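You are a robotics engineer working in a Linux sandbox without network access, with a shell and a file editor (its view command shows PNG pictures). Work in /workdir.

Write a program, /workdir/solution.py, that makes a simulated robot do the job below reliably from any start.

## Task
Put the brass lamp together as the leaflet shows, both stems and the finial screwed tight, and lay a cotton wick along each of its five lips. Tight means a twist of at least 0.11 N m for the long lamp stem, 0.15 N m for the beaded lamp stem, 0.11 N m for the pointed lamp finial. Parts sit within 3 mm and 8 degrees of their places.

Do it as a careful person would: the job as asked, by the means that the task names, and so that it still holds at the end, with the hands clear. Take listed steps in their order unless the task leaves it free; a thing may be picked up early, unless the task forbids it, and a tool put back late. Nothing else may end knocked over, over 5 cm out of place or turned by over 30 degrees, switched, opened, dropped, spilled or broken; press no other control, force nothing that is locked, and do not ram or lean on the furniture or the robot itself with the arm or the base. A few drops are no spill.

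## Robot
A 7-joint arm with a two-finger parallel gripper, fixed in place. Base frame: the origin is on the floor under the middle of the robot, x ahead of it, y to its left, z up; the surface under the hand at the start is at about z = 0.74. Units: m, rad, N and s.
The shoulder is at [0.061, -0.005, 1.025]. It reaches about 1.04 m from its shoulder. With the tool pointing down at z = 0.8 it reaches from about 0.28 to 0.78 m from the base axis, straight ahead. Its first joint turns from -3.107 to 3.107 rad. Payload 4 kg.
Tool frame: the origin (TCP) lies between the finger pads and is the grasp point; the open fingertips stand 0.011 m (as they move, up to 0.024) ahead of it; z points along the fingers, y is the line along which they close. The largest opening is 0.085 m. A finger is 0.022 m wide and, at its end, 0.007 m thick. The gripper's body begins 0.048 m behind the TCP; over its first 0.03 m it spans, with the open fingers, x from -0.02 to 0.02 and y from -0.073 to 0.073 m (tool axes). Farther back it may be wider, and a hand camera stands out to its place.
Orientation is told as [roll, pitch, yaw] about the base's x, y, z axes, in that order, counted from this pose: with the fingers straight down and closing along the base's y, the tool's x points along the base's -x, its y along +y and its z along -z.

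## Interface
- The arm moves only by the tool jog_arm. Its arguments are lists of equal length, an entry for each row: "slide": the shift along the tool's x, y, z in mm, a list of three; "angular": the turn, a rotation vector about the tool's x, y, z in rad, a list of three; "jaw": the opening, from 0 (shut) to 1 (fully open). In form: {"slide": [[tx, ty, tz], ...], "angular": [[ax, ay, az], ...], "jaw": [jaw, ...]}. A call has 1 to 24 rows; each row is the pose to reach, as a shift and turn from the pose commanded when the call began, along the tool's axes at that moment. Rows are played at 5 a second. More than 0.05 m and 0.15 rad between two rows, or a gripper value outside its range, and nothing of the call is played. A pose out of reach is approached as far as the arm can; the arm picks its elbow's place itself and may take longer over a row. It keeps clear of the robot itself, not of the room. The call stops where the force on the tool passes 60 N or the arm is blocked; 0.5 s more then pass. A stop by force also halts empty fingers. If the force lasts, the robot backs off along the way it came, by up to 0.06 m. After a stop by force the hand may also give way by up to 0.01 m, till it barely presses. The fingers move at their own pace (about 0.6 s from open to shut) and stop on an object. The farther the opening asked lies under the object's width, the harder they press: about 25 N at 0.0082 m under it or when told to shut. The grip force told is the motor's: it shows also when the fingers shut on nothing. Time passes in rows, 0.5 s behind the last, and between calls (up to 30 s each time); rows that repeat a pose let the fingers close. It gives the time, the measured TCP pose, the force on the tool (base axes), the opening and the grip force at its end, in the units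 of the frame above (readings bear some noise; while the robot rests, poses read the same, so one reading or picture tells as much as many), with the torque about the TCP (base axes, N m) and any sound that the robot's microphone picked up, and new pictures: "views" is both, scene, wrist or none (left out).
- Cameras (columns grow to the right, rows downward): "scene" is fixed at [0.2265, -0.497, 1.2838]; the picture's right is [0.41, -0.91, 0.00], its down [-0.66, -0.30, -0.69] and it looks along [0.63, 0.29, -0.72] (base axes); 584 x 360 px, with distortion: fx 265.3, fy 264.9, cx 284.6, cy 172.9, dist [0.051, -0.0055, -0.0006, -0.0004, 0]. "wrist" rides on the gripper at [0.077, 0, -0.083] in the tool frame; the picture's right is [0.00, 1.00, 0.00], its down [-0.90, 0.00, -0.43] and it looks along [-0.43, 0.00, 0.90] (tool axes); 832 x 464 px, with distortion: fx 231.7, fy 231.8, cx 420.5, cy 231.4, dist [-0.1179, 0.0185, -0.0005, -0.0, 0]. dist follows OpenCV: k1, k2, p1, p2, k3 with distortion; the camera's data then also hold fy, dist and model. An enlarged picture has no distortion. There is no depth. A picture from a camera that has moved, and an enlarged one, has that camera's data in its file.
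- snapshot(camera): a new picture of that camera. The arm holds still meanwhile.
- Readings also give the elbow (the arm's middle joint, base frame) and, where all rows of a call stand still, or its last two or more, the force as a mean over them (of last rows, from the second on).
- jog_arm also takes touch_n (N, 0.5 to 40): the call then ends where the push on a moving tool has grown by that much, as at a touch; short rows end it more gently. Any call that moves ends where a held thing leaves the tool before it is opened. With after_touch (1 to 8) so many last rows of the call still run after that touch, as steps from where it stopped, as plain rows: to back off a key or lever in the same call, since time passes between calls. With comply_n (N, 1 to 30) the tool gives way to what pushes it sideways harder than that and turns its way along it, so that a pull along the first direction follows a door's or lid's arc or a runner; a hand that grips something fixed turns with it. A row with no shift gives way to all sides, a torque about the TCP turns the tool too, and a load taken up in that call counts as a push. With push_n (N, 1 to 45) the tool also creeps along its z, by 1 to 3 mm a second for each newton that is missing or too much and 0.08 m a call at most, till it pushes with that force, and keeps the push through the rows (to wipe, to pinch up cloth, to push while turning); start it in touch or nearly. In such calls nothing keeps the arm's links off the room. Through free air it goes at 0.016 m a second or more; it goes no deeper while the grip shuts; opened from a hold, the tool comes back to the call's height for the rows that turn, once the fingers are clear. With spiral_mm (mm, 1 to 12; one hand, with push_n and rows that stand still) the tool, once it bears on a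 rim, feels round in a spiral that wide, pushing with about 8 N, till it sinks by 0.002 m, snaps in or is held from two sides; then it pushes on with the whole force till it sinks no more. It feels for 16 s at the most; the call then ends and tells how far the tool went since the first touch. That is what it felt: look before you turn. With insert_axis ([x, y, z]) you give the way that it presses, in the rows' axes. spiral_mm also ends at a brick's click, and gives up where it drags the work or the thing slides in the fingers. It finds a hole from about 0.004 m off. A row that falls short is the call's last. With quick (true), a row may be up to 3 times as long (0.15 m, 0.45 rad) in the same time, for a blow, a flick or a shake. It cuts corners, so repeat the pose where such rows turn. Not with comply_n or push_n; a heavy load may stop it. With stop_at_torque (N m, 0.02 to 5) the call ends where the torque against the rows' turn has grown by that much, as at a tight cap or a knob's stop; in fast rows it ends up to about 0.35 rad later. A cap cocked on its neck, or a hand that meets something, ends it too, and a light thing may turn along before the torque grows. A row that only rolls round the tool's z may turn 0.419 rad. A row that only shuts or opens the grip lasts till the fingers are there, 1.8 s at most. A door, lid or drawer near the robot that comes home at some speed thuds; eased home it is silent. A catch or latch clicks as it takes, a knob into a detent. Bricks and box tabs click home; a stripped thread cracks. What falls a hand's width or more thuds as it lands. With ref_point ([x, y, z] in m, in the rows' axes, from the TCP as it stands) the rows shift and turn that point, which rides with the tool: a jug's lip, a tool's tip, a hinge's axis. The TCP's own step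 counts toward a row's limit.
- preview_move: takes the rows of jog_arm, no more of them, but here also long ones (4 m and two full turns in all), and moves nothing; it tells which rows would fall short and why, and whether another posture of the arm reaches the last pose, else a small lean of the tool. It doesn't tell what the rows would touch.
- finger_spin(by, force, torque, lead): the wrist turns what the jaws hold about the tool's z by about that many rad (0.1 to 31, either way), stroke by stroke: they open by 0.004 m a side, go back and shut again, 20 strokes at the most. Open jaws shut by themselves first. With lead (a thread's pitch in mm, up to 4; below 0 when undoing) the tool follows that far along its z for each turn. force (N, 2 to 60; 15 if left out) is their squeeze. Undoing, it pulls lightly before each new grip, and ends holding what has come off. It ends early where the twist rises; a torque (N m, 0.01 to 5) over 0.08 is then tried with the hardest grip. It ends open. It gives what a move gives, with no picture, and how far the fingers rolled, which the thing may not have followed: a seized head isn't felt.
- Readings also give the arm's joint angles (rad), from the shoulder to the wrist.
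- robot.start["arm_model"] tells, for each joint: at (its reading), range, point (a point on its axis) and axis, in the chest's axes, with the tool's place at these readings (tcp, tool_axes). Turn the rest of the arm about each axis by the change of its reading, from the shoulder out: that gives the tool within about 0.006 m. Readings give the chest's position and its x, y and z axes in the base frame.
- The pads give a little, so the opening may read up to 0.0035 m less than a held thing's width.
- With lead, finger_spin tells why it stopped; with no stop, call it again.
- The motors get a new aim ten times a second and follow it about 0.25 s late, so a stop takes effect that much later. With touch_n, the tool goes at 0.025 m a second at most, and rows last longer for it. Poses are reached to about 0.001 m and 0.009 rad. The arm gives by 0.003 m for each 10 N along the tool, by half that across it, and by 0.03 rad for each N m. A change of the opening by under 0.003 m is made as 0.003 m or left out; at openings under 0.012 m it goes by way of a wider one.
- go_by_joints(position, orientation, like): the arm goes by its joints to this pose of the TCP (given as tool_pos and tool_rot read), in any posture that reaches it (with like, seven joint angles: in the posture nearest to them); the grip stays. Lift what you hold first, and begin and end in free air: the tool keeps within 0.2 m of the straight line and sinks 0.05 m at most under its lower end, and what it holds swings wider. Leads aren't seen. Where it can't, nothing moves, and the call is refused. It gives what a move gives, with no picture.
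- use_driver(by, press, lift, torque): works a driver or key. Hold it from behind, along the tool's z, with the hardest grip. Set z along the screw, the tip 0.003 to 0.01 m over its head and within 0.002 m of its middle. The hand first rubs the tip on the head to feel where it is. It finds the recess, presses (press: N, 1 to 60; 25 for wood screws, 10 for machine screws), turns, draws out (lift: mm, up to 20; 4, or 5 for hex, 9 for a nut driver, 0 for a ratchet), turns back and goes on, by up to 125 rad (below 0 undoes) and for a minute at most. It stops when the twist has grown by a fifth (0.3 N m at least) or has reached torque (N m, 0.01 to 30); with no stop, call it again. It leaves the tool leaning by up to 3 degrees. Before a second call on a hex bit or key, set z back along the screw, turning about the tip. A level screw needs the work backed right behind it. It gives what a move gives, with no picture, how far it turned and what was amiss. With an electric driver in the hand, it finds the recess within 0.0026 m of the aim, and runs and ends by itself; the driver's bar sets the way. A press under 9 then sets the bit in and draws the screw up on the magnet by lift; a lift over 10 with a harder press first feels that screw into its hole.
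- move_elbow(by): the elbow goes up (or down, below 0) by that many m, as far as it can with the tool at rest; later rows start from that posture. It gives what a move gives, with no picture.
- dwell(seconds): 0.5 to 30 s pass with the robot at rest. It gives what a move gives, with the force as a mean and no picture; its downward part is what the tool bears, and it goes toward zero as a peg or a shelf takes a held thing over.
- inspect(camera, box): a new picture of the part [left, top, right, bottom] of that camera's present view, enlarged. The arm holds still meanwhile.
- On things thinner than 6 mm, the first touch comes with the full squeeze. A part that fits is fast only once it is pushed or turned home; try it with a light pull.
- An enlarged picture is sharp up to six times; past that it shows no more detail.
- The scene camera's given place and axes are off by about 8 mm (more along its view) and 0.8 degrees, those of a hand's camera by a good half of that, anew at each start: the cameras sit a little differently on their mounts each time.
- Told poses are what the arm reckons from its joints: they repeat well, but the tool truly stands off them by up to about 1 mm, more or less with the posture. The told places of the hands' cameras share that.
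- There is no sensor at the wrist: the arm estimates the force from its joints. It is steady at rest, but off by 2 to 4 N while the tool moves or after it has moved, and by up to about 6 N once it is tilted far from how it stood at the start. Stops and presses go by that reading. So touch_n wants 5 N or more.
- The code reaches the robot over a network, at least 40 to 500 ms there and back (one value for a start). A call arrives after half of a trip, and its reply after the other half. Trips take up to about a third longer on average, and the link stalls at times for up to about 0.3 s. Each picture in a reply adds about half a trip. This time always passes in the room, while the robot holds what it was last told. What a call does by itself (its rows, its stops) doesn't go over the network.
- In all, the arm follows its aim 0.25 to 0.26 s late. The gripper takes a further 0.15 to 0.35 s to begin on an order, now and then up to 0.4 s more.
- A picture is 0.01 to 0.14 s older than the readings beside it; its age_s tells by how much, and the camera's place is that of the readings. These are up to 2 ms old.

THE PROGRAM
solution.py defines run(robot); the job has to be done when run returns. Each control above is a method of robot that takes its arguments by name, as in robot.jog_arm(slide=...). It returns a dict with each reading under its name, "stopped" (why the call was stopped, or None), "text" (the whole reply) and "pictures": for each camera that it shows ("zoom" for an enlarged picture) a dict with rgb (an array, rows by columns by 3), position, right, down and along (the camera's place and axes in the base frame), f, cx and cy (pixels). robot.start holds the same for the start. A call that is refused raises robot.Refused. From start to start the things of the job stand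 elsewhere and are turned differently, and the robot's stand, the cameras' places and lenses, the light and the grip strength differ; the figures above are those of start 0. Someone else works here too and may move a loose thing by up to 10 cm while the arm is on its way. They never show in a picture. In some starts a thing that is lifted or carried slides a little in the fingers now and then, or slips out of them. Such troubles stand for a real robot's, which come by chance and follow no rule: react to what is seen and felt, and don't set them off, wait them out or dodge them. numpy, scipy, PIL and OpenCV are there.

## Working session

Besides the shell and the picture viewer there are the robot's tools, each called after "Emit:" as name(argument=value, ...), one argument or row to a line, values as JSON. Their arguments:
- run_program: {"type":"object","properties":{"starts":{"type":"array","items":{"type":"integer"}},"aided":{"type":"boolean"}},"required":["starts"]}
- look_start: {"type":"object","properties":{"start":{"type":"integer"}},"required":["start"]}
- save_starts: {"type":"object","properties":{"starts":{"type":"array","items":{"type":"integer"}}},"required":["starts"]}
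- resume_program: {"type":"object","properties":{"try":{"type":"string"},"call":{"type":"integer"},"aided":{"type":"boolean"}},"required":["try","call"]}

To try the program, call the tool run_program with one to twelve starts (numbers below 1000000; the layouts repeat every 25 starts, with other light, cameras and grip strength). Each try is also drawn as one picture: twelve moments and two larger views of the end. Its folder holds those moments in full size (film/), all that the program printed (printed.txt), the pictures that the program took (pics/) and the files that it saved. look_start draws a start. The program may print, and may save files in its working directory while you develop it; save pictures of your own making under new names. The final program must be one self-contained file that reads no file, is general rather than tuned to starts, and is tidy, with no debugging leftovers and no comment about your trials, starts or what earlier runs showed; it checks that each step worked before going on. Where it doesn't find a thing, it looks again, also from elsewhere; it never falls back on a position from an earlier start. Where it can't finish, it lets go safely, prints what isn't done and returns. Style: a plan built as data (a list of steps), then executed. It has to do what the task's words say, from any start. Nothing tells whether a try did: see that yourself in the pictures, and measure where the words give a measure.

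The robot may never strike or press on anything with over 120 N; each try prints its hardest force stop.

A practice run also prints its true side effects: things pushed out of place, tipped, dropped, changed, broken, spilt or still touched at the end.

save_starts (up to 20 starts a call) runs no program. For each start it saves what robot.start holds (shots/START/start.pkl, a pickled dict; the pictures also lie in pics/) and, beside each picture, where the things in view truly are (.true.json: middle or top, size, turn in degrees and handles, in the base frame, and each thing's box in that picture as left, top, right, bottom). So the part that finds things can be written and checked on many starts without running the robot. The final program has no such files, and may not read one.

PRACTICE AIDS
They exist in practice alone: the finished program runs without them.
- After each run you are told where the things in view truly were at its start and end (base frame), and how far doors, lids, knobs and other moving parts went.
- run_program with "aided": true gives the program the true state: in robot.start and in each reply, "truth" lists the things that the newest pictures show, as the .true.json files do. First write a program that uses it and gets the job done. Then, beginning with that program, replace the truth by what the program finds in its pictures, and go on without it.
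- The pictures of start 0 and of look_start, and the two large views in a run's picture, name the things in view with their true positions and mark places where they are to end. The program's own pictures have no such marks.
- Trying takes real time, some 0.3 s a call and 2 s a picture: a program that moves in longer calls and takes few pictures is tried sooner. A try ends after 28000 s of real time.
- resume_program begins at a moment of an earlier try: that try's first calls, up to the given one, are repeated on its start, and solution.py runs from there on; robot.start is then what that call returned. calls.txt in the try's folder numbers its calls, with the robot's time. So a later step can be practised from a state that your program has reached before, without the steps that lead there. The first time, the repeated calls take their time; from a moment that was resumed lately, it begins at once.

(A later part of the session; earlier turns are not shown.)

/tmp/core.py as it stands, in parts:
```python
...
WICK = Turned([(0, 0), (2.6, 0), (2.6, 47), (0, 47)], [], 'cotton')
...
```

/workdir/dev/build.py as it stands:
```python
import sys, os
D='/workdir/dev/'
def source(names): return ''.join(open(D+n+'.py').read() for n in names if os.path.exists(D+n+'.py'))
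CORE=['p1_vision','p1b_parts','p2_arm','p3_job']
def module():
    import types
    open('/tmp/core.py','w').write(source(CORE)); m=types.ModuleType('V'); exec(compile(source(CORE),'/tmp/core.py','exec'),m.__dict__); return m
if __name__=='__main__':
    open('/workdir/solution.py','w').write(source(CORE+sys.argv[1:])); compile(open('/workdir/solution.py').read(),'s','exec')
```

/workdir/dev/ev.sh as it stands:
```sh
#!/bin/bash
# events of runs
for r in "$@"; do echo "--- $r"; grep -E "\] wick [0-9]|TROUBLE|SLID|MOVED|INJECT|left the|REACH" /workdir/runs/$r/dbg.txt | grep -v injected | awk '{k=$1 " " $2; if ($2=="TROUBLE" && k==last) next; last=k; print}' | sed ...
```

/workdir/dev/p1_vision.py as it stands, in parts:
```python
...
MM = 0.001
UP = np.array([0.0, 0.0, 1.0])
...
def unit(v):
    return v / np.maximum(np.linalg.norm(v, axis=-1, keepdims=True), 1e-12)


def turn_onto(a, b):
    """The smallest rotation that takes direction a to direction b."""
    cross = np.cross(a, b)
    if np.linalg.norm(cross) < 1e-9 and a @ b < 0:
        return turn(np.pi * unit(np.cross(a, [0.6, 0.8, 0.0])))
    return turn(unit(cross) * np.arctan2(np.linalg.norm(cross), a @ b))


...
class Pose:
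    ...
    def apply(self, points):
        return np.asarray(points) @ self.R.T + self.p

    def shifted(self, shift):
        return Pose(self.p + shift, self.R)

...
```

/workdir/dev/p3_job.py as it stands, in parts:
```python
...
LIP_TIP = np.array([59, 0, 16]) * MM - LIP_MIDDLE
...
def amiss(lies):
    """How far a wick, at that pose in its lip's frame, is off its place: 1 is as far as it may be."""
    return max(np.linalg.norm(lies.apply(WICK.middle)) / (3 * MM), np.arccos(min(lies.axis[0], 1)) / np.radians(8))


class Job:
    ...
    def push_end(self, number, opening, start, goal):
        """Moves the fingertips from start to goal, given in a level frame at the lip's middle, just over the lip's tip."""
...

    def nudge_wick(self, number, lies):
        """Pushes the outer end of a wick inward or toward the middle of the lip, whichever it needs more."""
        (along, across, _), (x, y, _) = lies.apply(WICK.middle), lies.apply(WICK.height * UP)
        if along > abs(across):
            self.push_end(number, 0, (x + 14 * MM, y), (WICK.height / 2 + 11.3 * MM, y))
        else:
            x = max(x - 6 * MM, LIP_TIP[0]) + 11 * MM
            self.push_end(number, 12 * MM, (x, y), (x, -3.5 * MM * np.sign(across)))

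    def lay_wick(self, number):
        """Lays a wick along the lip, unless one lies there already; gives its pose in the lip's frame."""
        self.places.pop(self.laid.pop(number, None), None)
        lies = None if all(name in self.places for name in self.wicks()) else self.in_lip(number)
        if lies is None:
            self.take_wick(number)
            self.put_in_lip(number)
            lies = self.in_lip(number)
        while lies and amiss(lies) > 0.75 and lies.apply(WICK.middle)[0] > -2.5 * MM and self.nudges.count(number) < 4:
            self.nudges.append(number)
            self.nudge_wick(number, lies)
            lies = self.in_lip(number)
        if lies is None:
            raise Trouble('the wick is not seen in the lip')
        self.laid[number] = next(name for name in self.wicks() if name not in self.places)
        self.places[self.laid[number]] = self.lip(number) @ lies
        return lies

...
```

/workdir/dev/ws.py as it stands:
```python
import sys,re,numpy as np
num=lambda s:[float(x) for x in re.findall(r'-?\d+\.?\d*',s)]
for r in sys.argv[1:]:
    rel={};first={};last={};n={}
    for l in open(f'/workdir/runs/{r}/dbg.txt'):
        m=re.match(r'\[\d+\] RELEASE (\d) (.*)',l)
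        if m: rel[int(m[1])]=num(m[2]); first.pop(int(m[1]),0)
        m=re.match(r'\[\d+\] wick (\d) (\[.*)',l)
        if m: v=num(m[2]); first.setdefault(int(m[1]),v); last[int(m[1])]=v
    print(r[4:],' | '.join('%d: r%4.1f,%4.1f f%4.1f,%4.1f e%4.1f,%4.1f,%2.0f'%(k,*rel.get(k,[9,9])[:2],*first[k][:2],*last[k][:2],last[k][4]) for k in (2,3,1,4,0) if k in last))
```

Emit:
resume_program(
  try="046_start35",
  call=380,
  aided=true,
)

```text
start 35: the program ran to its end; ended at 1376 s after 257 calls; force stops 0; side effects: none; picture: runs/047_start35/film.png
truly, at the start (base frame, m): lamp foot middle [0.584, -0.045, 0.765], turned -90.0 degrees; lamp ring middle [0.536, 0.224, 0.752], turned 86.0 degrees; round drip dish middle [0.544, -0.261, 0.757], turned -84.0 degrees; star oil bowl middle [0.661, -0.225, 0.761], turned -88.0 degrees; cotton wick middle [0.514, -0.359, 0.76], turned -88.0 degrees; cotton wick middle [0.56, -0.357, 0.76], turned -88.0 degrees; cotton wick middle [0.606, -0.355, 0.76], turned -88.0 degrees; cotton wick middle [0.652, -0.354, 0.76], turned -88.0 degrees; long lamp stem middle [0.648, 0.106, 0.79], turned 86.0 degrees; beaded lamp stem middle [0.656, 0.216, 0.798], turned 86.0 degrees; pointed lamp finial middle [0.528, 0.114, 0.777], turned 86.0 degrees; wick board middle [0.603, -0.277, 0.749], turned -88.0 degrees
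truly, at the end (base frame, m): lamp foot middle [0.584, -0.045, 0.765], turned -90.0 degrees; lamp ring middle [0.584, -0.046, 0.858], turned 44.0 degrees; round drip dish middle [0.583, -0.045, 0.931], turned -55.0 degrees; star oil bowl middle [0.585, -0.041, 0.953], turned -23.0 degrees; cotton wick middle [0.592, -0.081, 0.952], turned -71.0 degrees; cotton wick middle [0.599, -0.009, 0.952], turned 65.0 degrees; cotton wick middle [0.554, -0.065, 0.951], turned 32.0 degrees; cotton wick middle [0.554, -0.02, 0.952], turned 138.0 degrees; cotton wick middle [0.622, -0.049, 0.952], turned -3.0 degrees; long lamp stem middle [0.584, -0.045, 0.828], turned 65.0 degrees; beaded lamp stem middle [0.584, -0.045, 0.92], turned 27.0 degrees; pointed lamp finial middle [0.584, -0.045, 0.999], turned -144.0 degrees; lamp leaflet middle [0.871, -0.145, 0.873], turned -88.0 degrees; wick board middle [0.603, -0.277, 0.749], turned -88.0 degrees; lamp stem tray middle [0.592, 0.165, 0.746], turned -94.0 degrees
0 troubles;
```

```bash
cd /workdir; grep -E "SHIFT|OTHERS|STOP|TROUBLE|\] wick [0-9]" runs/047_start35/dbg.txt | sed -E 's/ +/ /g; s/; the commanded.*tool_pos/ /; s/ true.*//' | cut -c1-100 | head -80
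```

```text
[383] wick 0 [ 2.07 0.02 -0.46] [57.27 1.48 0.87]
[386] wick 1 [ 0.85 1. -0.38] [57.27 -1.7 0.71]
[389] wick 2 [ 1.36 1.2 -0.37] [57.29 -0.37 0.95]
[394] wick 3 [-0.24 -1.56 -0.14] [57.3 0.01 0.72]
[397] wick 4 [ 0.34 0.74 -0.27] [57.29 -0.27 0.98]
[401] wick 2 [ 1.55 1.22 -0.27] [57.29 -0.34 0.82]
[401] SHIFT away 2 1
[411] wick 2 [ 1.59 1.41 -0.29] [57.25 2.44 0.29]
[411] SHIFT back 2
[422] wick 2 [ 0.8 1.43 -0.26] [57.26 1.92 0.9 ]
[422] SHIFT away 2 -1
[433] wick 2 [ 0.32 0.64 -0.29] [57.28 -0.66 1.16]
[433] SHIFT back 2
[442] wick 2 [ 0.37 0.57 -0.29] [57.28 -0.71 1.17]
[447] wick 3 [-0.29 -1.57 -0.1 ] [57.3 -0.02 0.43]
[447] SHIFT away 3 -1
[456] wick 3 [-0.94 -1.59 0.02] [57.28 -0.94 1.07]
[456] SHIFT back 3
[466] wick 3 [-1.24 -1.33 0.03] [57.29 0.49 0.95]
[466] SHIFT away 3 1
[477] wick 3 [-2.71 0.16 0.34] [57.11 4.53 0.94]
[477] SHIFT back 3
[488] wick 3 [-3.6 1.44 0.55] [57.29 0.21 0.84]
[492] wick 1 [ 0.53 1.35 -0.1 ] [57.29 -0.69 0.66]
[492] SHIFT away 1 1
[504] wick 1 [ 0.94 1.7 -0.09] [57.28 1.14 1. ]
[504] SHIFT back 1
[514] wick 1 [ 0.55 0.35 -0.26] [57.29 0.29 0.96]
[514] SHIFT away 1 -1
[526] wick 1 [ 0.08 -0.31 -0.26] [57.24 -2.38 1.1 ]
[526] SHIFT back 1
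[537] wick 1 [ 0.17 -0.01 -0.27] [57.27 -1.62 0.99]
[541] wick 4 [ 0.31 0.69 -0.27] [57.29 -0.37 0.95]
[541] SHIFT away 4 -1
[550] wick 4 [-0.34 -1.12 -0.07] [57.26 -1.8 0.97]
[550] SHIFT back 4
[559] wick 4 [-0.52 -1.14 0.02] [57.28 -0.95 1. ]
[559] SHIFT away 4 1
[569] wick 4 [-2.42 -0.52 0.04] [57.01 5.69 1.01]
[569] SHIFT back 4
[579] wick 4 [-2.2 -0.59 0.12] [56.99 5.81 1.11]
[582] wick 0 [ 2.12 -0.06 -0.47] [57.28 1.39 0.91]
[582] SHIFT away 0 1
[591] wick 0 [ 1.69 0.95 -0.37] [57.23 2.78 0.87]
[591] SHIFT back 0
[601] wick 0 [ 0.67 1.01 -0.27] [57.22 2.88 0.97]
[601] SHIFT away 0 -1
[611] wick 0 [ 0.04 -1.46 -0.07] [57.28 1.09 0.91]
[611] SHIFT back 0
[620] wick 0 [ 0.13 -1.11 -0.11] [57.27 1.67 0.5 ]
[620] OTHERS
[623] wick 0 [ 0.27 -1.09 -0.1 ] [57.28 1.6 0.41]
[626] wick 1 [ 0.06 0.02 -0.16] [57.27 -1.65 0.86]
[629] wick 2 [ 0.53 0.65 -0.27] [57.29 -0.6 0.96]
[634] wick 3 [-3.65 1.42 0.34] [57.29 0.2 0.95]
[637] wick 4 [-2.49 -0.46 0.14] [57.04 5.34 0.96]
```

```bash
cd /workdir; python3 - <<'E'
def sub(f,a,b):
    s=open(f).read(); assert s.count(a)==1,(f,a,s.count(a)); open(f,'w').write(s.replace(a,b))
J='dev/p3_job.py'
s=open(J).read()
a=s.index('    def nudge_wick'); b=s.index('    def lay_wick')
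s=s[:a]+'''    def nudge_wick(self, number, lies):
        """Pushes the wick's outer end inward or to the lip's middle, whichever helps more; tells whether either does."""
        x, y, z = lies.apply(WICK.height * UP)
        flush = WICK.height / 2 + 0.3 * MM
        pushed_in = lies.shifted([min(flush - x, 0), 0, 0])
        centred = Pose(lies.p - [0.8 * MM, 0, 0], turn_onto(lies.axis, unit([x, 0, z] - lies.p)) @ lies.R)
        if min(amiss(pushed_in), amiss(centred)) > amiss(lies) - 0.1:
            return False
        if amiss(pushed_in) < amiss(centred):
            self.push_end(number, 0, (x + 14 * MM, y), (flush + 11 * MM, y))
        else:
            x = max(x - 6 * MM, LIP_TIP[0]) + 11 * MM
            self.push_end(number, 12 * MM, (x, y), (x, -3.5 * MM * np.sign(y)))
        return True

'''+s[b:]
open(J,'w').write(s)
sub(J,"""        while lies and amiss(lies) > 0.75 and lies.apply(WICK.middle)[0] > -2.5 * MM and self.nudges.count(number) < 4:
            self.nudges.append(number)
            self.nudge_wick(number, lies)
""","""        while lies and amiss(lies) > 0.75 and self.nudges.count(number) < 4 and self.nudge_wick(number, lies):
            self.nudges.append(number)
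""")
E
python3 dev/build.py dbg; cp dev/p3_job.py dev/p3_job_v5.py
```

```text
(no output)
```

Emit:
run_program(
  starts=[51,52,53,54,55,56,57,58],
  aided=true,
)

```text
start 51: the program ran to its end; ended at 1311 s after 422 calls; force stops 0; side effects: none; picture: runs/048_start51/film.png
truly, at the start (base frame, m): lamp foot middle [0.57, -0.108, 0.765], turned -178.0 degrees; lamp ring middle [0.619, 0.198, 0.752], turned 87.0 degrees; round drip dish middle [0.542, -0.276, 0.757], turned -18.0 degrees; star oil bowl middle [0.706, -0.274, 0.761], turned -89.0 degrees; cotton wick middle [0.555, -0.403, 0.76], turned -89.0 degrees; cotton wick middle [0.601, -0.403, 0.76], turned -89.0 degrees; cotton wick middle [0.647, -0.402, 0.76], turned -89.0 degrees; cotton wick middle [0.693, -0.402, 0.76], turned -89.0 degrees; long lamp stem middle [0.734, 0.083, 0.79], turned 87.0 degrees; beaded lamp stem middle [0.739, 0.192, 0.798], turned 87.0 degrees; pointed lamp finial middle [0.614, 0.088, 0.777], turned 87.0 degrees; lamp stem tray middle [0.677, 0.14, 0.746], turned -93.0 degrees
truly, at the end (base frame, m): lamp foot middle [0.57, -0.108, 0.765], turned -178.0 degrees; lamp ring middle [0.57, -0.108, 0.858], turned 37.0 degrees; round drip dish middle [0.57, -0.108, 0.931], turned 12.0 degrees; star oil bowl middle [0.572, -0.103, 0.953], turned -24.0 degrees; cotton wick middle [0.586, -0.072, 0.952], turned 65.0 degrees; cotton wick middle [0.61, -0.111, 0.952], turned -7.0 degrees; cotton wick middle [0.536, -0.127, 0.952], turned 30.0 degrees; cotton wick middle [0.541, -0.082, 0.952], turned -42.0 degrees; cotton wick middle [0.579, -0.146, 0.952], turned 102.0 degrees; long lamp stem middle [0.57, -0.108, 0.828], turned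 -60.0 degrees; beaded lamp stem middle [0.57, -0.108, 0.92], turned -73.0 degrees; pointed lamp finial middle [0.57, -0.108, 0.999], turned -144.0 degrees
0 troubles;

start 52: the program ran to its end; ended at 1101 s after 410 calls; force stops 0; side effects: none; picture: runs/048_start52/film.png
truly, at the start (base frame, m): lamp foot middle [0.642, 0.051, 0.765], turned -88.0 degrees; lamp ring middle [0.614, 0.328, 0.752], turned 87.0 degrees; round drip dish middle [0.558, -0.135, 0.757], turned -64.0 degrees; star oil bowl middle [0.715, -0.125, 0.761], turned -90.0 degrees; cotton wick middle [0.563, -0.253, 0.76], turned -90.0 degrees; cotton wick middle [0.609, -0.253, 0.76], turned -90.0 degrees; cotton wick middle [0.701, -0.253, 0.76], turned -90.0 degrees; long lamp stem middle [0.728, 0.212, 0.79], turned 87.0 degrees; beaded lamp stem middle [0.734, 0.322, 0.798], turned 87.0 degrees; pointed lamp finial middle [0.608, 0.218, 0.777], turned 87.0 degrees
truly, at the end (base frame, m): lamp foot middle [0.642, 0.051, 0.765], turned -88.0 degrees; lamp ring middle [0.642, 0.051, 0.858], turned 57.0 degrees; round drip dish middle [0.643, 0.051, 0.931], turned -34.0 degrees; star oil bowl middle [0.643, 0.056, 0.953], turned -13.0 degrees; cotton wick middle [0.682, 0.055, 0.952], turned 4.0 degrees; cotton wick middle [0.657, 0.014, 0.952], turned -67.0 degrees; cotton wick middle [0.609, 0.07, 0.952], turned 148.0 degrees; cotton wick middle [0.612, 0.025, 0.952], turned -140.0 degrees; long lamp stem middle [0.642, 0.051, 0.828], turned -164.0 degrees; beaded lamp stem middle [0.642, 0.051, 0.92], turned 61.0 degrees; pointed lamp finial middle [0.642, 0.051, 0.999], turned -138.0 degrees
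0 troubles;

start 53: the program ran to its end; ended at 1161 s after 401 calls; force stops 0; side effects: none; picture: runs/048_start53/film.png
truly, at the start (base frame, m): lamp foot middle [0.601, -0.012, 0.765], turned -91.0 degrees; lamp ring middle [0.514, 0.254, 0.752], turned 100.0 degrees; round drip dish middle [0.492, -0.194, 0.757], turned 6.0 degrees; star oil bowl middle [0.665, -0.175, 0.761], turned -90.0 degrees; cotton wick middle [0.513, -0.303, 0.76], turned -90.0 degrees; cotton wick middle [0.559, -0.303, 0.76], turned -90.0 degrees; cotton wick middle [0.605, -0.303, 0.76], turned -90.0 degrees; cotton wick middle [0.651, -0.303, 0.76], turned -90.0 degrees; cotton wick middle [0.697, -0.303, 0.76], turned -90.0 degrees; long lamp stem middle [0.651, 0.166, 0.79], turned 100.0 degrees; beaded lamp stem middle [0.632, 0.275, 0.798], turned 100.0 degrees; pointed lamp finial middle [0.533, 0.146, 0.777], turned 100.0 degrees; lamp stem tray middle [0.583, 0.21, 0.746], turned -80.0 degrees; wick board middle [0.605, -0.225, 0.749], turned -90.0 degrees; lamp leaflet middle [0.864, 0.014, 0.873], turned -91.0 degrees
truly, at the end (base frame, m): lamp foot middle [0.601, -0.012, 0.765], turned -91.0 degrees; lamp ring middle [0.601, -0.012, 0.858], turned 40.0 degrees; round drip dish middle [0.601, -0.012, 0.931], turned 21.0 degrees; star oil bowl middle [0.603, -0.007, 0.953], turned -20.0 degrees; cotton wick middle [0.641, -0.012, 0.952], turned -2.0 degrees; cotton wick middle [0.615, 0.026, 0.952], turned 70.0 degrees; cotton wick middle [0.569, -0.034, 0.952], turned 35.0 degrees; cotton wick middle [0.569, 0.011, 0.952], turned 142.0 degrees; cotton wick middle [0.613, -0.05, 0.952], turned -78.0 degrees; long lamp stem middle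 [0.601, -0.012, 0.828], turned 90.0 degrees; beaded lamp stem middle [0.601, -0.012, 0.92], turned 52.0 degrees; pointed lamp finial middle [0.601, -0.012, 0.999], turned -133.0 degrees
0 troubles;

start 54: the program ran to its end; ended at 990 s after 395 calls; force stops 0; side effects: none; picture: runs/048_start54/film.png
truly, at the start (base frame, m): lamp foot middle [0.586, 0.154, 0.765], turned -96.0 degrees; lamp ring middle [0.562, 0.437, 0.752], turned 85.0 degrees; round drip dish middle [0.568, -0.047, 0.757], turned 118.0 degrees; star oil bowl middle [0.697, -0.003, 0.761], turned 177.0 degrees; cotton wick middle [0.513, -0.153, 0.76], turned -90.0 degrees; cotton wick middle [0.559, -0.153, 0.76], turned -90.0 degrees; cotton wick middle [0.605, -0.153, 0.76], turned -90.0 degrees; cotton wick middle [0.651, -0.153, 0.76], turned -90.0 degrees; cotton wick middle [0.697, -0.153, 0.76], turned -90.0 degrees; long lamp stem middle [0.672, 0.318, 0.79], turned 85.0 degrees; beaded lamp stem middle [0.682, 0.427, 0.798], turned 85.0 degrees; pointed lamp finial middle [0.553, 0.328, 0.777], turned 85.0 degrees; wick board middle [0.605, -0.075, 0.749], turned -90.0 degrees
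truly, at the end (base frame, m): lamp foot middle [0.586, 0.154, 0.765], turned -96.0 degrees; lamp ring middle [0.585, 0.154, 0.858], turned 65.0 degrees; round drip dish middle [0.586, 0.154, 0.931], turned 147.0 degrees; star oil bowl middle [0.589, 0.15, 0.953], turned -146.0 degrees; cotton wick middle [0.624, 0.165, 0.952], turned 16.0 degrees; cotton wick middle [0.608, 0.121, 0.952], turned 124.0 degrees; cotton wick middle [0.586, 0.194, 0.952], turned 88.0 degrees; cotton wick middle [0.562, 0.123, 0.952], turned 52.0 degrees; cotton wick middle [0.548, 0.167, 0.952], turned 160.0 degrees; long lamp stem middle [0.586, 0.154, 0.828], turned 76.0 degrees; beaded lamp stem middle [0.586, 0.154, 0.92], turned 56.0 degrees; pointed lamp finial middle [0.586, 0.154, 0.999], turned -145.0 degrees
0 troubles;

start 55: the program ran to its end; ended at 1114 s after 418 calls; force stops 0; side effects: none; picture: runs/048_start55/film.png
truly, at the start (base frame, m): lamp foot middle [0.632, 0.056, 0.765], turned -83.0 degrees; lamp ring middle [0.606, 0.342, 0.752], turned 87.0 degrees; round drip dish middle [0.58, -0.125, 0.757], turned 90.0 degrees; star oil bowl middle [0.715, -0.125, 0.761], turned -90.0 degrees; cotton wick middle [0.563, -0.253, 0.76], turned -90.0 degrees; cotton wick middle [0.609, -0.253, 0.76], turned -90.0 degrees; cotton wick middle [0.655, -0.253, 0.76], turned -90.0 degrees; cotton wick middle [0.747, -0.253, 0.76], turned -90.0 degrees; long lamp stem middle [0.719, 0.225, 0.79], turned 87.0 degrees; beaded lamp stem middle [0.725, 0.335, 0.798], turned 87.0 degrees; pointed lamp finial middle [0.599, 0.232, 0.777], turned 87.0 degrees; wick board middle [0.655, -0.175, 0.749], turned -90.0 degrees
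truly, at the end (base frame, m): lamp foot middle [0.633, 0.056, 0.765], turned -83.0 degrees; lamp ring middle [0.633, 0.056, 0.858], turned 54.0 degrees; round drip dish middle [0.633, 0.056, 0.931], turned 106.0 degrees; star oil bowl middle [0.635, 0.06, 0.953], turned -17.0 degrees; cotton wick middle [0.672, 0.054, 0.952], turned 0.0 degrees; cotton wick middle [0.601, 0.033, 0.952], turned -143.0 degrees; cotton wick middle [0.644, 0.018, 0.952], turned -72.0 degrees; cotton wick middle [0.602, 0.079, 0.952], turned 144.0 degrees; long lamp stem middle [0.633, 0.056, 0.828], turned 147.0 degrees; beaded lamp stem middle [0.633, 0.056, 0.92], turned 53.0 degrees; pointed lamp finial middle [0.633, 0.056, 0.999], turned -147.0 degrees
0 troubles;

start 56: the program ran to its end; ended at 1413 s after 485 calls; force stops 0; side effects: none; picture: runs/048_start56/film.png
truly, at the start (base frame, m): lamp foot middle [0.59, -0.109, 0.765], turned -11.0 degrees; lamp ring middle [0.586, 0.163, 0.752], turned 91.0 degrees; round drip dish middle [0.547, -0.274, 0.757], turned -38.0 degrees; star oil bowl middle [0.728, -0.306, 0.761], turned -172.0 degrees; cotton wick middle [0.557, -0.404, 0.76], turned -92.0 degrees; cotton wick middle [0.603, -0.405, 0.76], turned -92.0 degrees; cotton wick middle [0.649, -0.406, 0.76], turned -92.0 degrees; cotton wick middle [0.695, -0.408, 0.76], turned -92.0 degrees; cotton wick middle [0.741, -0.409, 0.76], turned -92.0 degrees; long lamp stem middle [0.707, 0.054, 0.79], turned 91.0 degrees; beaded lamp stem middle [0.706, 0.164, 0.798], turned 91.0 degrees; pointed lamp finial middle [0.587, 0.053, 0.777], turned 91.0 degrees
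truly, at the end (base frame, m): lamp foot middle [0.59, -0.109, 0.765], turned -11.0 degrees; lamp ring middle [0.59, -0.109, 0.858], turned 31.0 degrees; round drip dish middle [0.59, -0.109, 0.931], turned -18.0 degrees; star oil bowl middle [0.593, -0.105, 0.953], turned -30.0 degrees; cotton wick middle [0.593, -0.148, 0.952], turned -85.0 degrees; cotton wick middle [0.61, -0.075, 0.952], turned 61.0 degrees; cotton wick middle [0.629, -0.117, 0.952], turned 168.0 degrees; cotton wick middle [0.556, -0.125, 0.952], turned 26.0 degrees; cotton wick middle [0.563, -0.08, 0.952], turned -47.0 degrees; long lamp stem middle [0.59, -0.109, 0.828], turned 81.0 degrees; beaded lamp stem middle [0.59, -0.109, 0.92], turned 46.0 degrees; pointed lamp finial middle [0.59, -0.109, 0.999], turned -138.0 degrees
1 troubles; slide the bowl on: stopped in row 5: the held thing left the tool; the commanded pose is n

start 57: the program ran to its end; ended at 1132 s after 399 calls; force stops 0; side effects: none; picture: runs/048_start57/film.png
truly, at the start (base frame, m): lamp foot middle [0.591, 0.101, 0.765], turned -84.0 degrees; lamp ring middle [0.52, 0.36, 0.752], turned 100.0 degrees; round drip dish middle [0.526, -0.091, 0.757], turned 73.0 degrees; star oil bowl middle [0.665, -0.075, 0.761], turned -90.0 degrees; cotton wick middle [0.513, -0.203, 0.76], turned -90.0 degrees; cotton wick middle [0.559, -0.203, 0.76], turned -90.0 degrees; cotton wick middle [0.605, -0.203, 0.76], turned -90.0 degrees; cotton wick middle [0.651, -0.203, 0.76], turned -90.0 degrees; cotton wick middle [0.697, -0.203, 0.76], turned -90.0 degrees; long lamp stem middle [0.658, 0.273, 0.79], turned 100.0 degrees; beaded lamp stem middle [0.638, 0.381, 0.798], turned 100.0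 degrees; pointed lamp finial middle [0.54, 0.251, 0.777], turned 100.0 degrees; lamp stem tray middle [0.589, 0.316, 0.746], turned -80.0 degrees; blue napkin middle [0.592, 0.569, 0.754], its own corners [[0.614, 0.6, 0.741], [0.667, 0.548, 0.742], [0.64, 0.517, 0.749], [0.5, 0.651, 0.741]], 33% lying open
truly, at the end (base frame, m): lamp foot middle [0.592, 0.101, 0.765], turned -84.0 degrees; lamp ring middle [0.592, 0.102, 0.858], turned 51.0 degrees; round drip dish middle [0.592, 0.101, 0.931], turned 93.0 degrees; star oil bowl middle [0.593, 0.106, 0.953], turned -8.0 degrees; cotton wick middle [0.632, 0.109, 0.952], turned 10.0 degrees; cotton wick middle [0.597, 0.141, 0.952], turned 82.0 degrees; cotton wick middle [0.565, 0.073, 0.952], turned 46.0 degrees; cotton wick middle [0.555, 0.119, 0.952], turned 155.0 degrees; cotton wick middle [0.611, 0.067, 0.952], turned -61.0 degrees; long lamp stem middle [0.592, 0.101, 0.828], turned 59.0 degrees; beaded lamp stem middle [0.592, 0.101, 0.92], turned 63.0 degrees; pointed lamp finial middle [0.592, 0.101, 0.999], turned -128.0 degrees
0 troubles;

start 58: the program ran to its end; ended at 1250 s after 465 calls; force stops 0; side effects: none; picture: runs/048_start58/film.png
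truly, at the start (base frame, m): lamp foot middle [0.65, -0.055, 0.765], turned -97.0 degrees; lamp ring middle [0.588, 0.238, 0.752], turned 93.0 degrees; round drip dish middle [0.54, -0.25, 0.757], turned 32.0 degrees; star oil bowl middle [0.715, -0.225, 0.761], turned -90.0 degrees; cotton wick middle [0.563, -0.353, 0.76], turned -90.0 degrees; cotton wick middle [0.609, -0.353, 0.76], turned -90.0 degrees; cotton wick middle [0.655, -0.353, 0.76], turned -90.0 degrees; cotton wick middle [0.701, -0.353, 0.76], turned -90.0 degrees; cotton wick middle [0.747, -0.353, 0.76], turned -90.0 degrees; long lamp stem middle [0.712, 0.134, 0.79], turned 93.0 degrees; beaded lamp stem middle [0.707, 0.244, 0.798], turned 93.0 degrees; pointed lamp finial middle [0.593, 0.129, 0.777], turned 93.0 degrees; wick board middle [0.655, -0.275, 0.749], turned -90.0 degrees
truly, at the end (base frame, m): lamp foot middle [0.651, -0.055, 0.765], turned -97.0 degrees; lamp ring middle [0.651, -0.055, 0.858], turned 42.0 degrees; round drip dish middle [0.65, -0.055, 0.931], turned -171.0 degrees; star oil bowl middle [0.652, -0.05, 0.953], turned -17.0 degrees; cotton wick middle [0.691, -0.053, 0.952], turned 0.0 degrees; cotton wick middle [0.618, -0.077, 0.952], turned 36.0 degrees; cotton wick middle [0.618, -0.031, 0.952], turned -34.0 degrees; cotton wick middle [0.664, -0.093, 0.952], turned 108.0 degrees; long lamp stem middle [0.651, -0.055, 0.828], turned 133.0 degrees; beaded lamp stem middle [0.651, -0.055, 0.92], turned 42.0 degrees; pointed lamp finial middle [0.651, -0.055, 0.999], turned -141.0 degrees
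2 troubles; slide the dish on: stopped in row 7: the held thing left the tool; the commanded pose is n
```

```bash
cd /workdir; python3 dev/ws.py $(cd runs; ls -d 048*); for s in 52 55 58; do echo $s; grep -E "\] wick [0-9]" runs/048_start$s/dbg.txt | tail -5 | sed -E 's/ +/ /g' | sed -E 's/.*wick ([0-9]).*true/\1/' | tr '\n' ' '; echo; done; for s in 51 56 58; do W=150 dev/ev.sh 048_start$s | grep -v "\] wick [0-9]" | head -12; done
```

```text
start51 2: r 2.5, 0.4 f-0.2, 0.4 e-0.2, 0.4,-0 | 3: r 3.4,-0.3 f 0.4,-0.1 e 0.2,-1.6,-1 | 1: r 2.4, 0.3 f 0.4, 0.1 e 0.2, 0.2,-1 | 4: r 2.5, 0.3 f 0.4, 0.6 e 0.3, 0.7, 0 | 0: r 3.0, 0.1 f 0.7, 0.2 e 0.7, 0.2,-1
start52 2: r 3.4,-0.3 f 2.4, 0.8 e 0.4, 0.8,-1 | 3: r 3.0,-0.3 f 0.3, 0.0 e 0.7,-0.1,-0 | 1: r 3.0,-0.2 f 1.2,-0.7 e 1.2,-0.8,-2 | 4: r 2.6,-0.2 f 0.7,-0.9 e 0.5,-0.8,-0 | 0: r 3.1, 0.5 f 1.0, 0.6 e 1.0, 0.6,-1
start53 2: r 3.1,-0.1 f 1.2, 1.5 e 1.1, 1.5, 0 | 3: r 2.9, 0.4 f-0.1,-0.5 e-0.3,-0.5, 1 | 1: r 3.3,-0.1 f 1.2, 0.3 e 1.1, 0.3,-0 | 4: r 2.7,-0.1 f 0.8, 1.9 e 0.3, 0.4,-4 | 0: r 2.9, 0.5 f 0.2, 0.9 e 0.3, 0.9, 0
start54 2: r 3.3, 0.0 f 1.5, 0.6 e 1.6, 0.6, 0 | 3: r 3.5, 0.4 f 0.2,-0.0 e 0.1,-0.0, 0 | 1: r 3.4,-0.0 f 0.9, 0.8 e 0.6, 0.9,-1 | 4: r 3.1, 0.1 f 0.7,-0.8 e 0.8,-0.8,-0 | 0: r 3.0, 0.3 f-0.3, 2.2 e 0.3, 0.4,-0
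start55 2: r 2.6,-0.3 f 0.3,-1.1 e 0.3,-1.2,-0 | 3: r 3.4,-0.0 f 0.2,-0.6 e 0.1,-0.9, 0 | 1: r 2.5,-0.5 f 0.8,-1.1 e 0.8,-1.2,-0 | 4: r 3.8,-0.1 f 0.0,-1.6 e-0.1,-1.7,-1 | 0: r 2.8,-0.2 f-0.2,-1.8 e-0.2,-1.8,-1
start56 2: r 2.9,-0.5 f 1.1, 1.2 e 0.7, 1.2, 1 | 3: r 3.2, 0.8 f 2.1, 0.9 e-1.3, 1.4, 2 | 1: r 2.8,-0.0 f 1.3,-1.3 e 0.9, 0.4, 2 | 4: r 3.5,-0.0 f 3.0, 0.2 e-0.2,-1.9,-1 | 0: r 2.3, 0.5 f 0.9, 0.1 e 0.8, 0.1,-0
start57 2: r 3.0,-0.4 f 2.0, 0.2 e 1.9, 0.2, 0 | 3: r 3.0, 0.5 f 0.3, 0.3 e-0.2, 1.0, 0 | 1: r 2.9,-0.3 f 0.6,-0.1 e 1.6, 0.4,-0 | 4: r 2.2, 0.4 f 0.1, 0.3 e-0.0, 0.3, 1 | 0: r 2.9,-0.1 f 1.2, 0.5 e 1.2, 0.5, 0
start58 2: r 2.6,-0.0 f 0.9,-0.7 e 0.9,-0.7, 1 | 3: r 2.7,-0.1 f 1.1,-1.8 e 0.7,-1.8,-1 | 1: r 2.5, 0.0 f 0.4,-0.5 e 0.4,-0.5, 2 | 4: r 2.8,-0.1 f 1.8, 1.5 e 1.7, 0.8,-1 | 0: r 2.9, 0.0 f 1.5, 1.8 e 1.4, 0.9,-1
52
0 [1.48 0.8 0.16] 1 [ 1.59 -1.02 0.14] 2 [-0.57 1.1 0.51] 3 [1.11 0.6 0.23] 4 [ 1.53 -0.53 0.15] 
55
0 [-0.4 -2.47 0.62] 1 [-0.06 -0.72 0.56] 2 [-0.14 -0.31 0.57] 3 [ 1. -0.62 0.38] 4 [ 0.6 -2.56 0.45] 
58
0 [ 1.6 0.44 -0.52] 1 [-0.95 -0.28 -0.09] 2 [ 1.16 0.11 -0.45] 3 [ 1.26 -1.2 -0.47] 4 [ 2.33 0. -0.65] 
--- 048_start51
[186] SLID star oil bowl [1.1 -3.5 26.4] tilt 0 by [-2.0 -0.3 1.2 ] z 1018 dt 19.6
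[296] SLID cotton wick [3.6 -0.0 20.7 ] tilt 11 by [2.1 0.1 0.9] z 1068 dt 13.0
[358] SLID cotton wick [2.8 1.0 20.9] tilt 16 by [0.8 2.0 -0.1 ] z 990 dt 23.8
--- 048_start56
[178] jog_arm STOP  5: the held thing left the tool
[178] TROUBLE slide the bowl on  5: the held thing left the tool
[212] SLID star oil bowl [4.3 -5.1 26.5] tilt 0 by [1.9 -0.8 0.0] z 986 dt 23.4
[333] SLID cotton wick [0.4 -0.2 19.6] tilt 29 by [-1.4 -0.7 -1.2] z 990 dt 32.3
[368] SLID cotton wick [3.3 0.4 19.3 ] tilt 21 by [2.1 1.4 0.0] z 1067 dt 7.7
[444] SLID cotton wick [2.9 -1.2 20.2 ] tilt 20 by [-1.1 -1.9 0.2] z 988 dt 10.0
[485] END ['slide the bowl on:  5: the held thing left the tool
--- 048_start58
[139] jog_arm STOP  6: the held thing left the tool
[139] TROUBLE slide the dish on  6: the held thing left the tool
[169] SLID round drip dish [0.6 0.8 259.9 ] tilt 0 by [1.9 0.6 238.8 ] z 1017 dt 2.2
[169] jog_arm STOP  7: the held thing left the tool
[169] TROUBLE slide the dish on  7: the held thing left the tool
[192] SLID round drip dish [1.2 0.6 26.3] tilt 2 by [-0.2 0.8 4.8] z 1029 dt 8.2
[366] SLID cotton wick [1.0 -0.6 21.6 ] tilt 13 by [-1.0 -1.7 -0.2] z 990 dt 19.4
[465] END ['slide the dish on:  6: the held thing left the tool
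```

View /workdir/runs/048_start58/film.png

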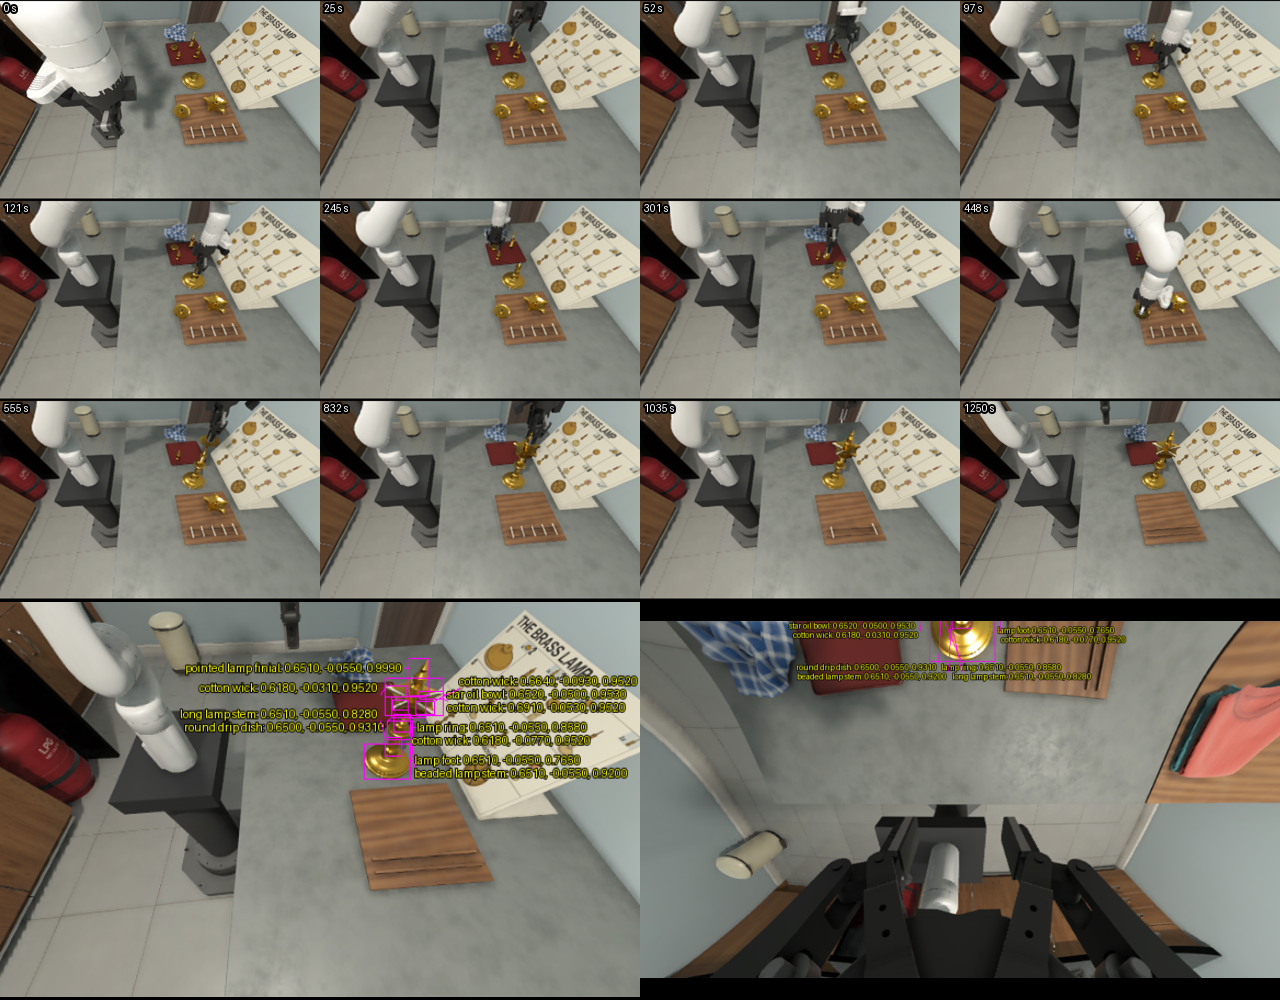

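```bash
cd /workdir; ls; ls dev; wc -l dev/p1_vision.py dev/p1b_parts.py dev/p2_arm.py dev/p3_job.py solution.py; cat dev/build.py
```

```text
dev
pics
runs
shots
solution.py
start0
base.py
build.py
cam.py
creep.py
dbg.py
dragtest.py
droptest.py
ev.sh
fitprof.py
fw.py
inject.py
lateral.py
m.pkl
m9.pkl
mislay.py
mkresume.py
mont.py
one.py
p1_vision.py
p1b_parts.py
p2_arm.py
p3_job.py
p3_job_v1.py
p3_job_v2.py
p3_job_v3.py
p3_job_v4.py
p3_job_v5.py
prof.py
repick.py
resume.py
shifttest.py
siftba.py
t1.py
t2.py
t3.py
t4.py
tools.py
topple.py
wcreep.py
wdrop.py
wicktest.py
ws.py
   557 dev/p1_vision.py
    20 dev/p1b_parts.py
   188 dev/p2_arm.py
   646 dev/p3_job.py
  1534 solution.py
  2945 total
import sys, os
D='/workdir/dev/'
def source(names): return ''.join(open(D+n+'.py').read() for n in names if os.path.exists(D+n+'.py'))
CORE=['p1_vision','p1b_parts','p2_arm','p3_job']
def module():
    import types
    open('/tmp/core.py','w').write(source(CORE)); m=types.ModuleType('V'); exec(compile(source(CORE),'/tmp/core.py','exec'),m.__dict__); return m
if __name__=='__main__':
    open('/workdir/solution.py','w').write(source(CORE+sys.argv[1:])); compile(open('/workdir/solution.py').read(),'s','exec')
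```

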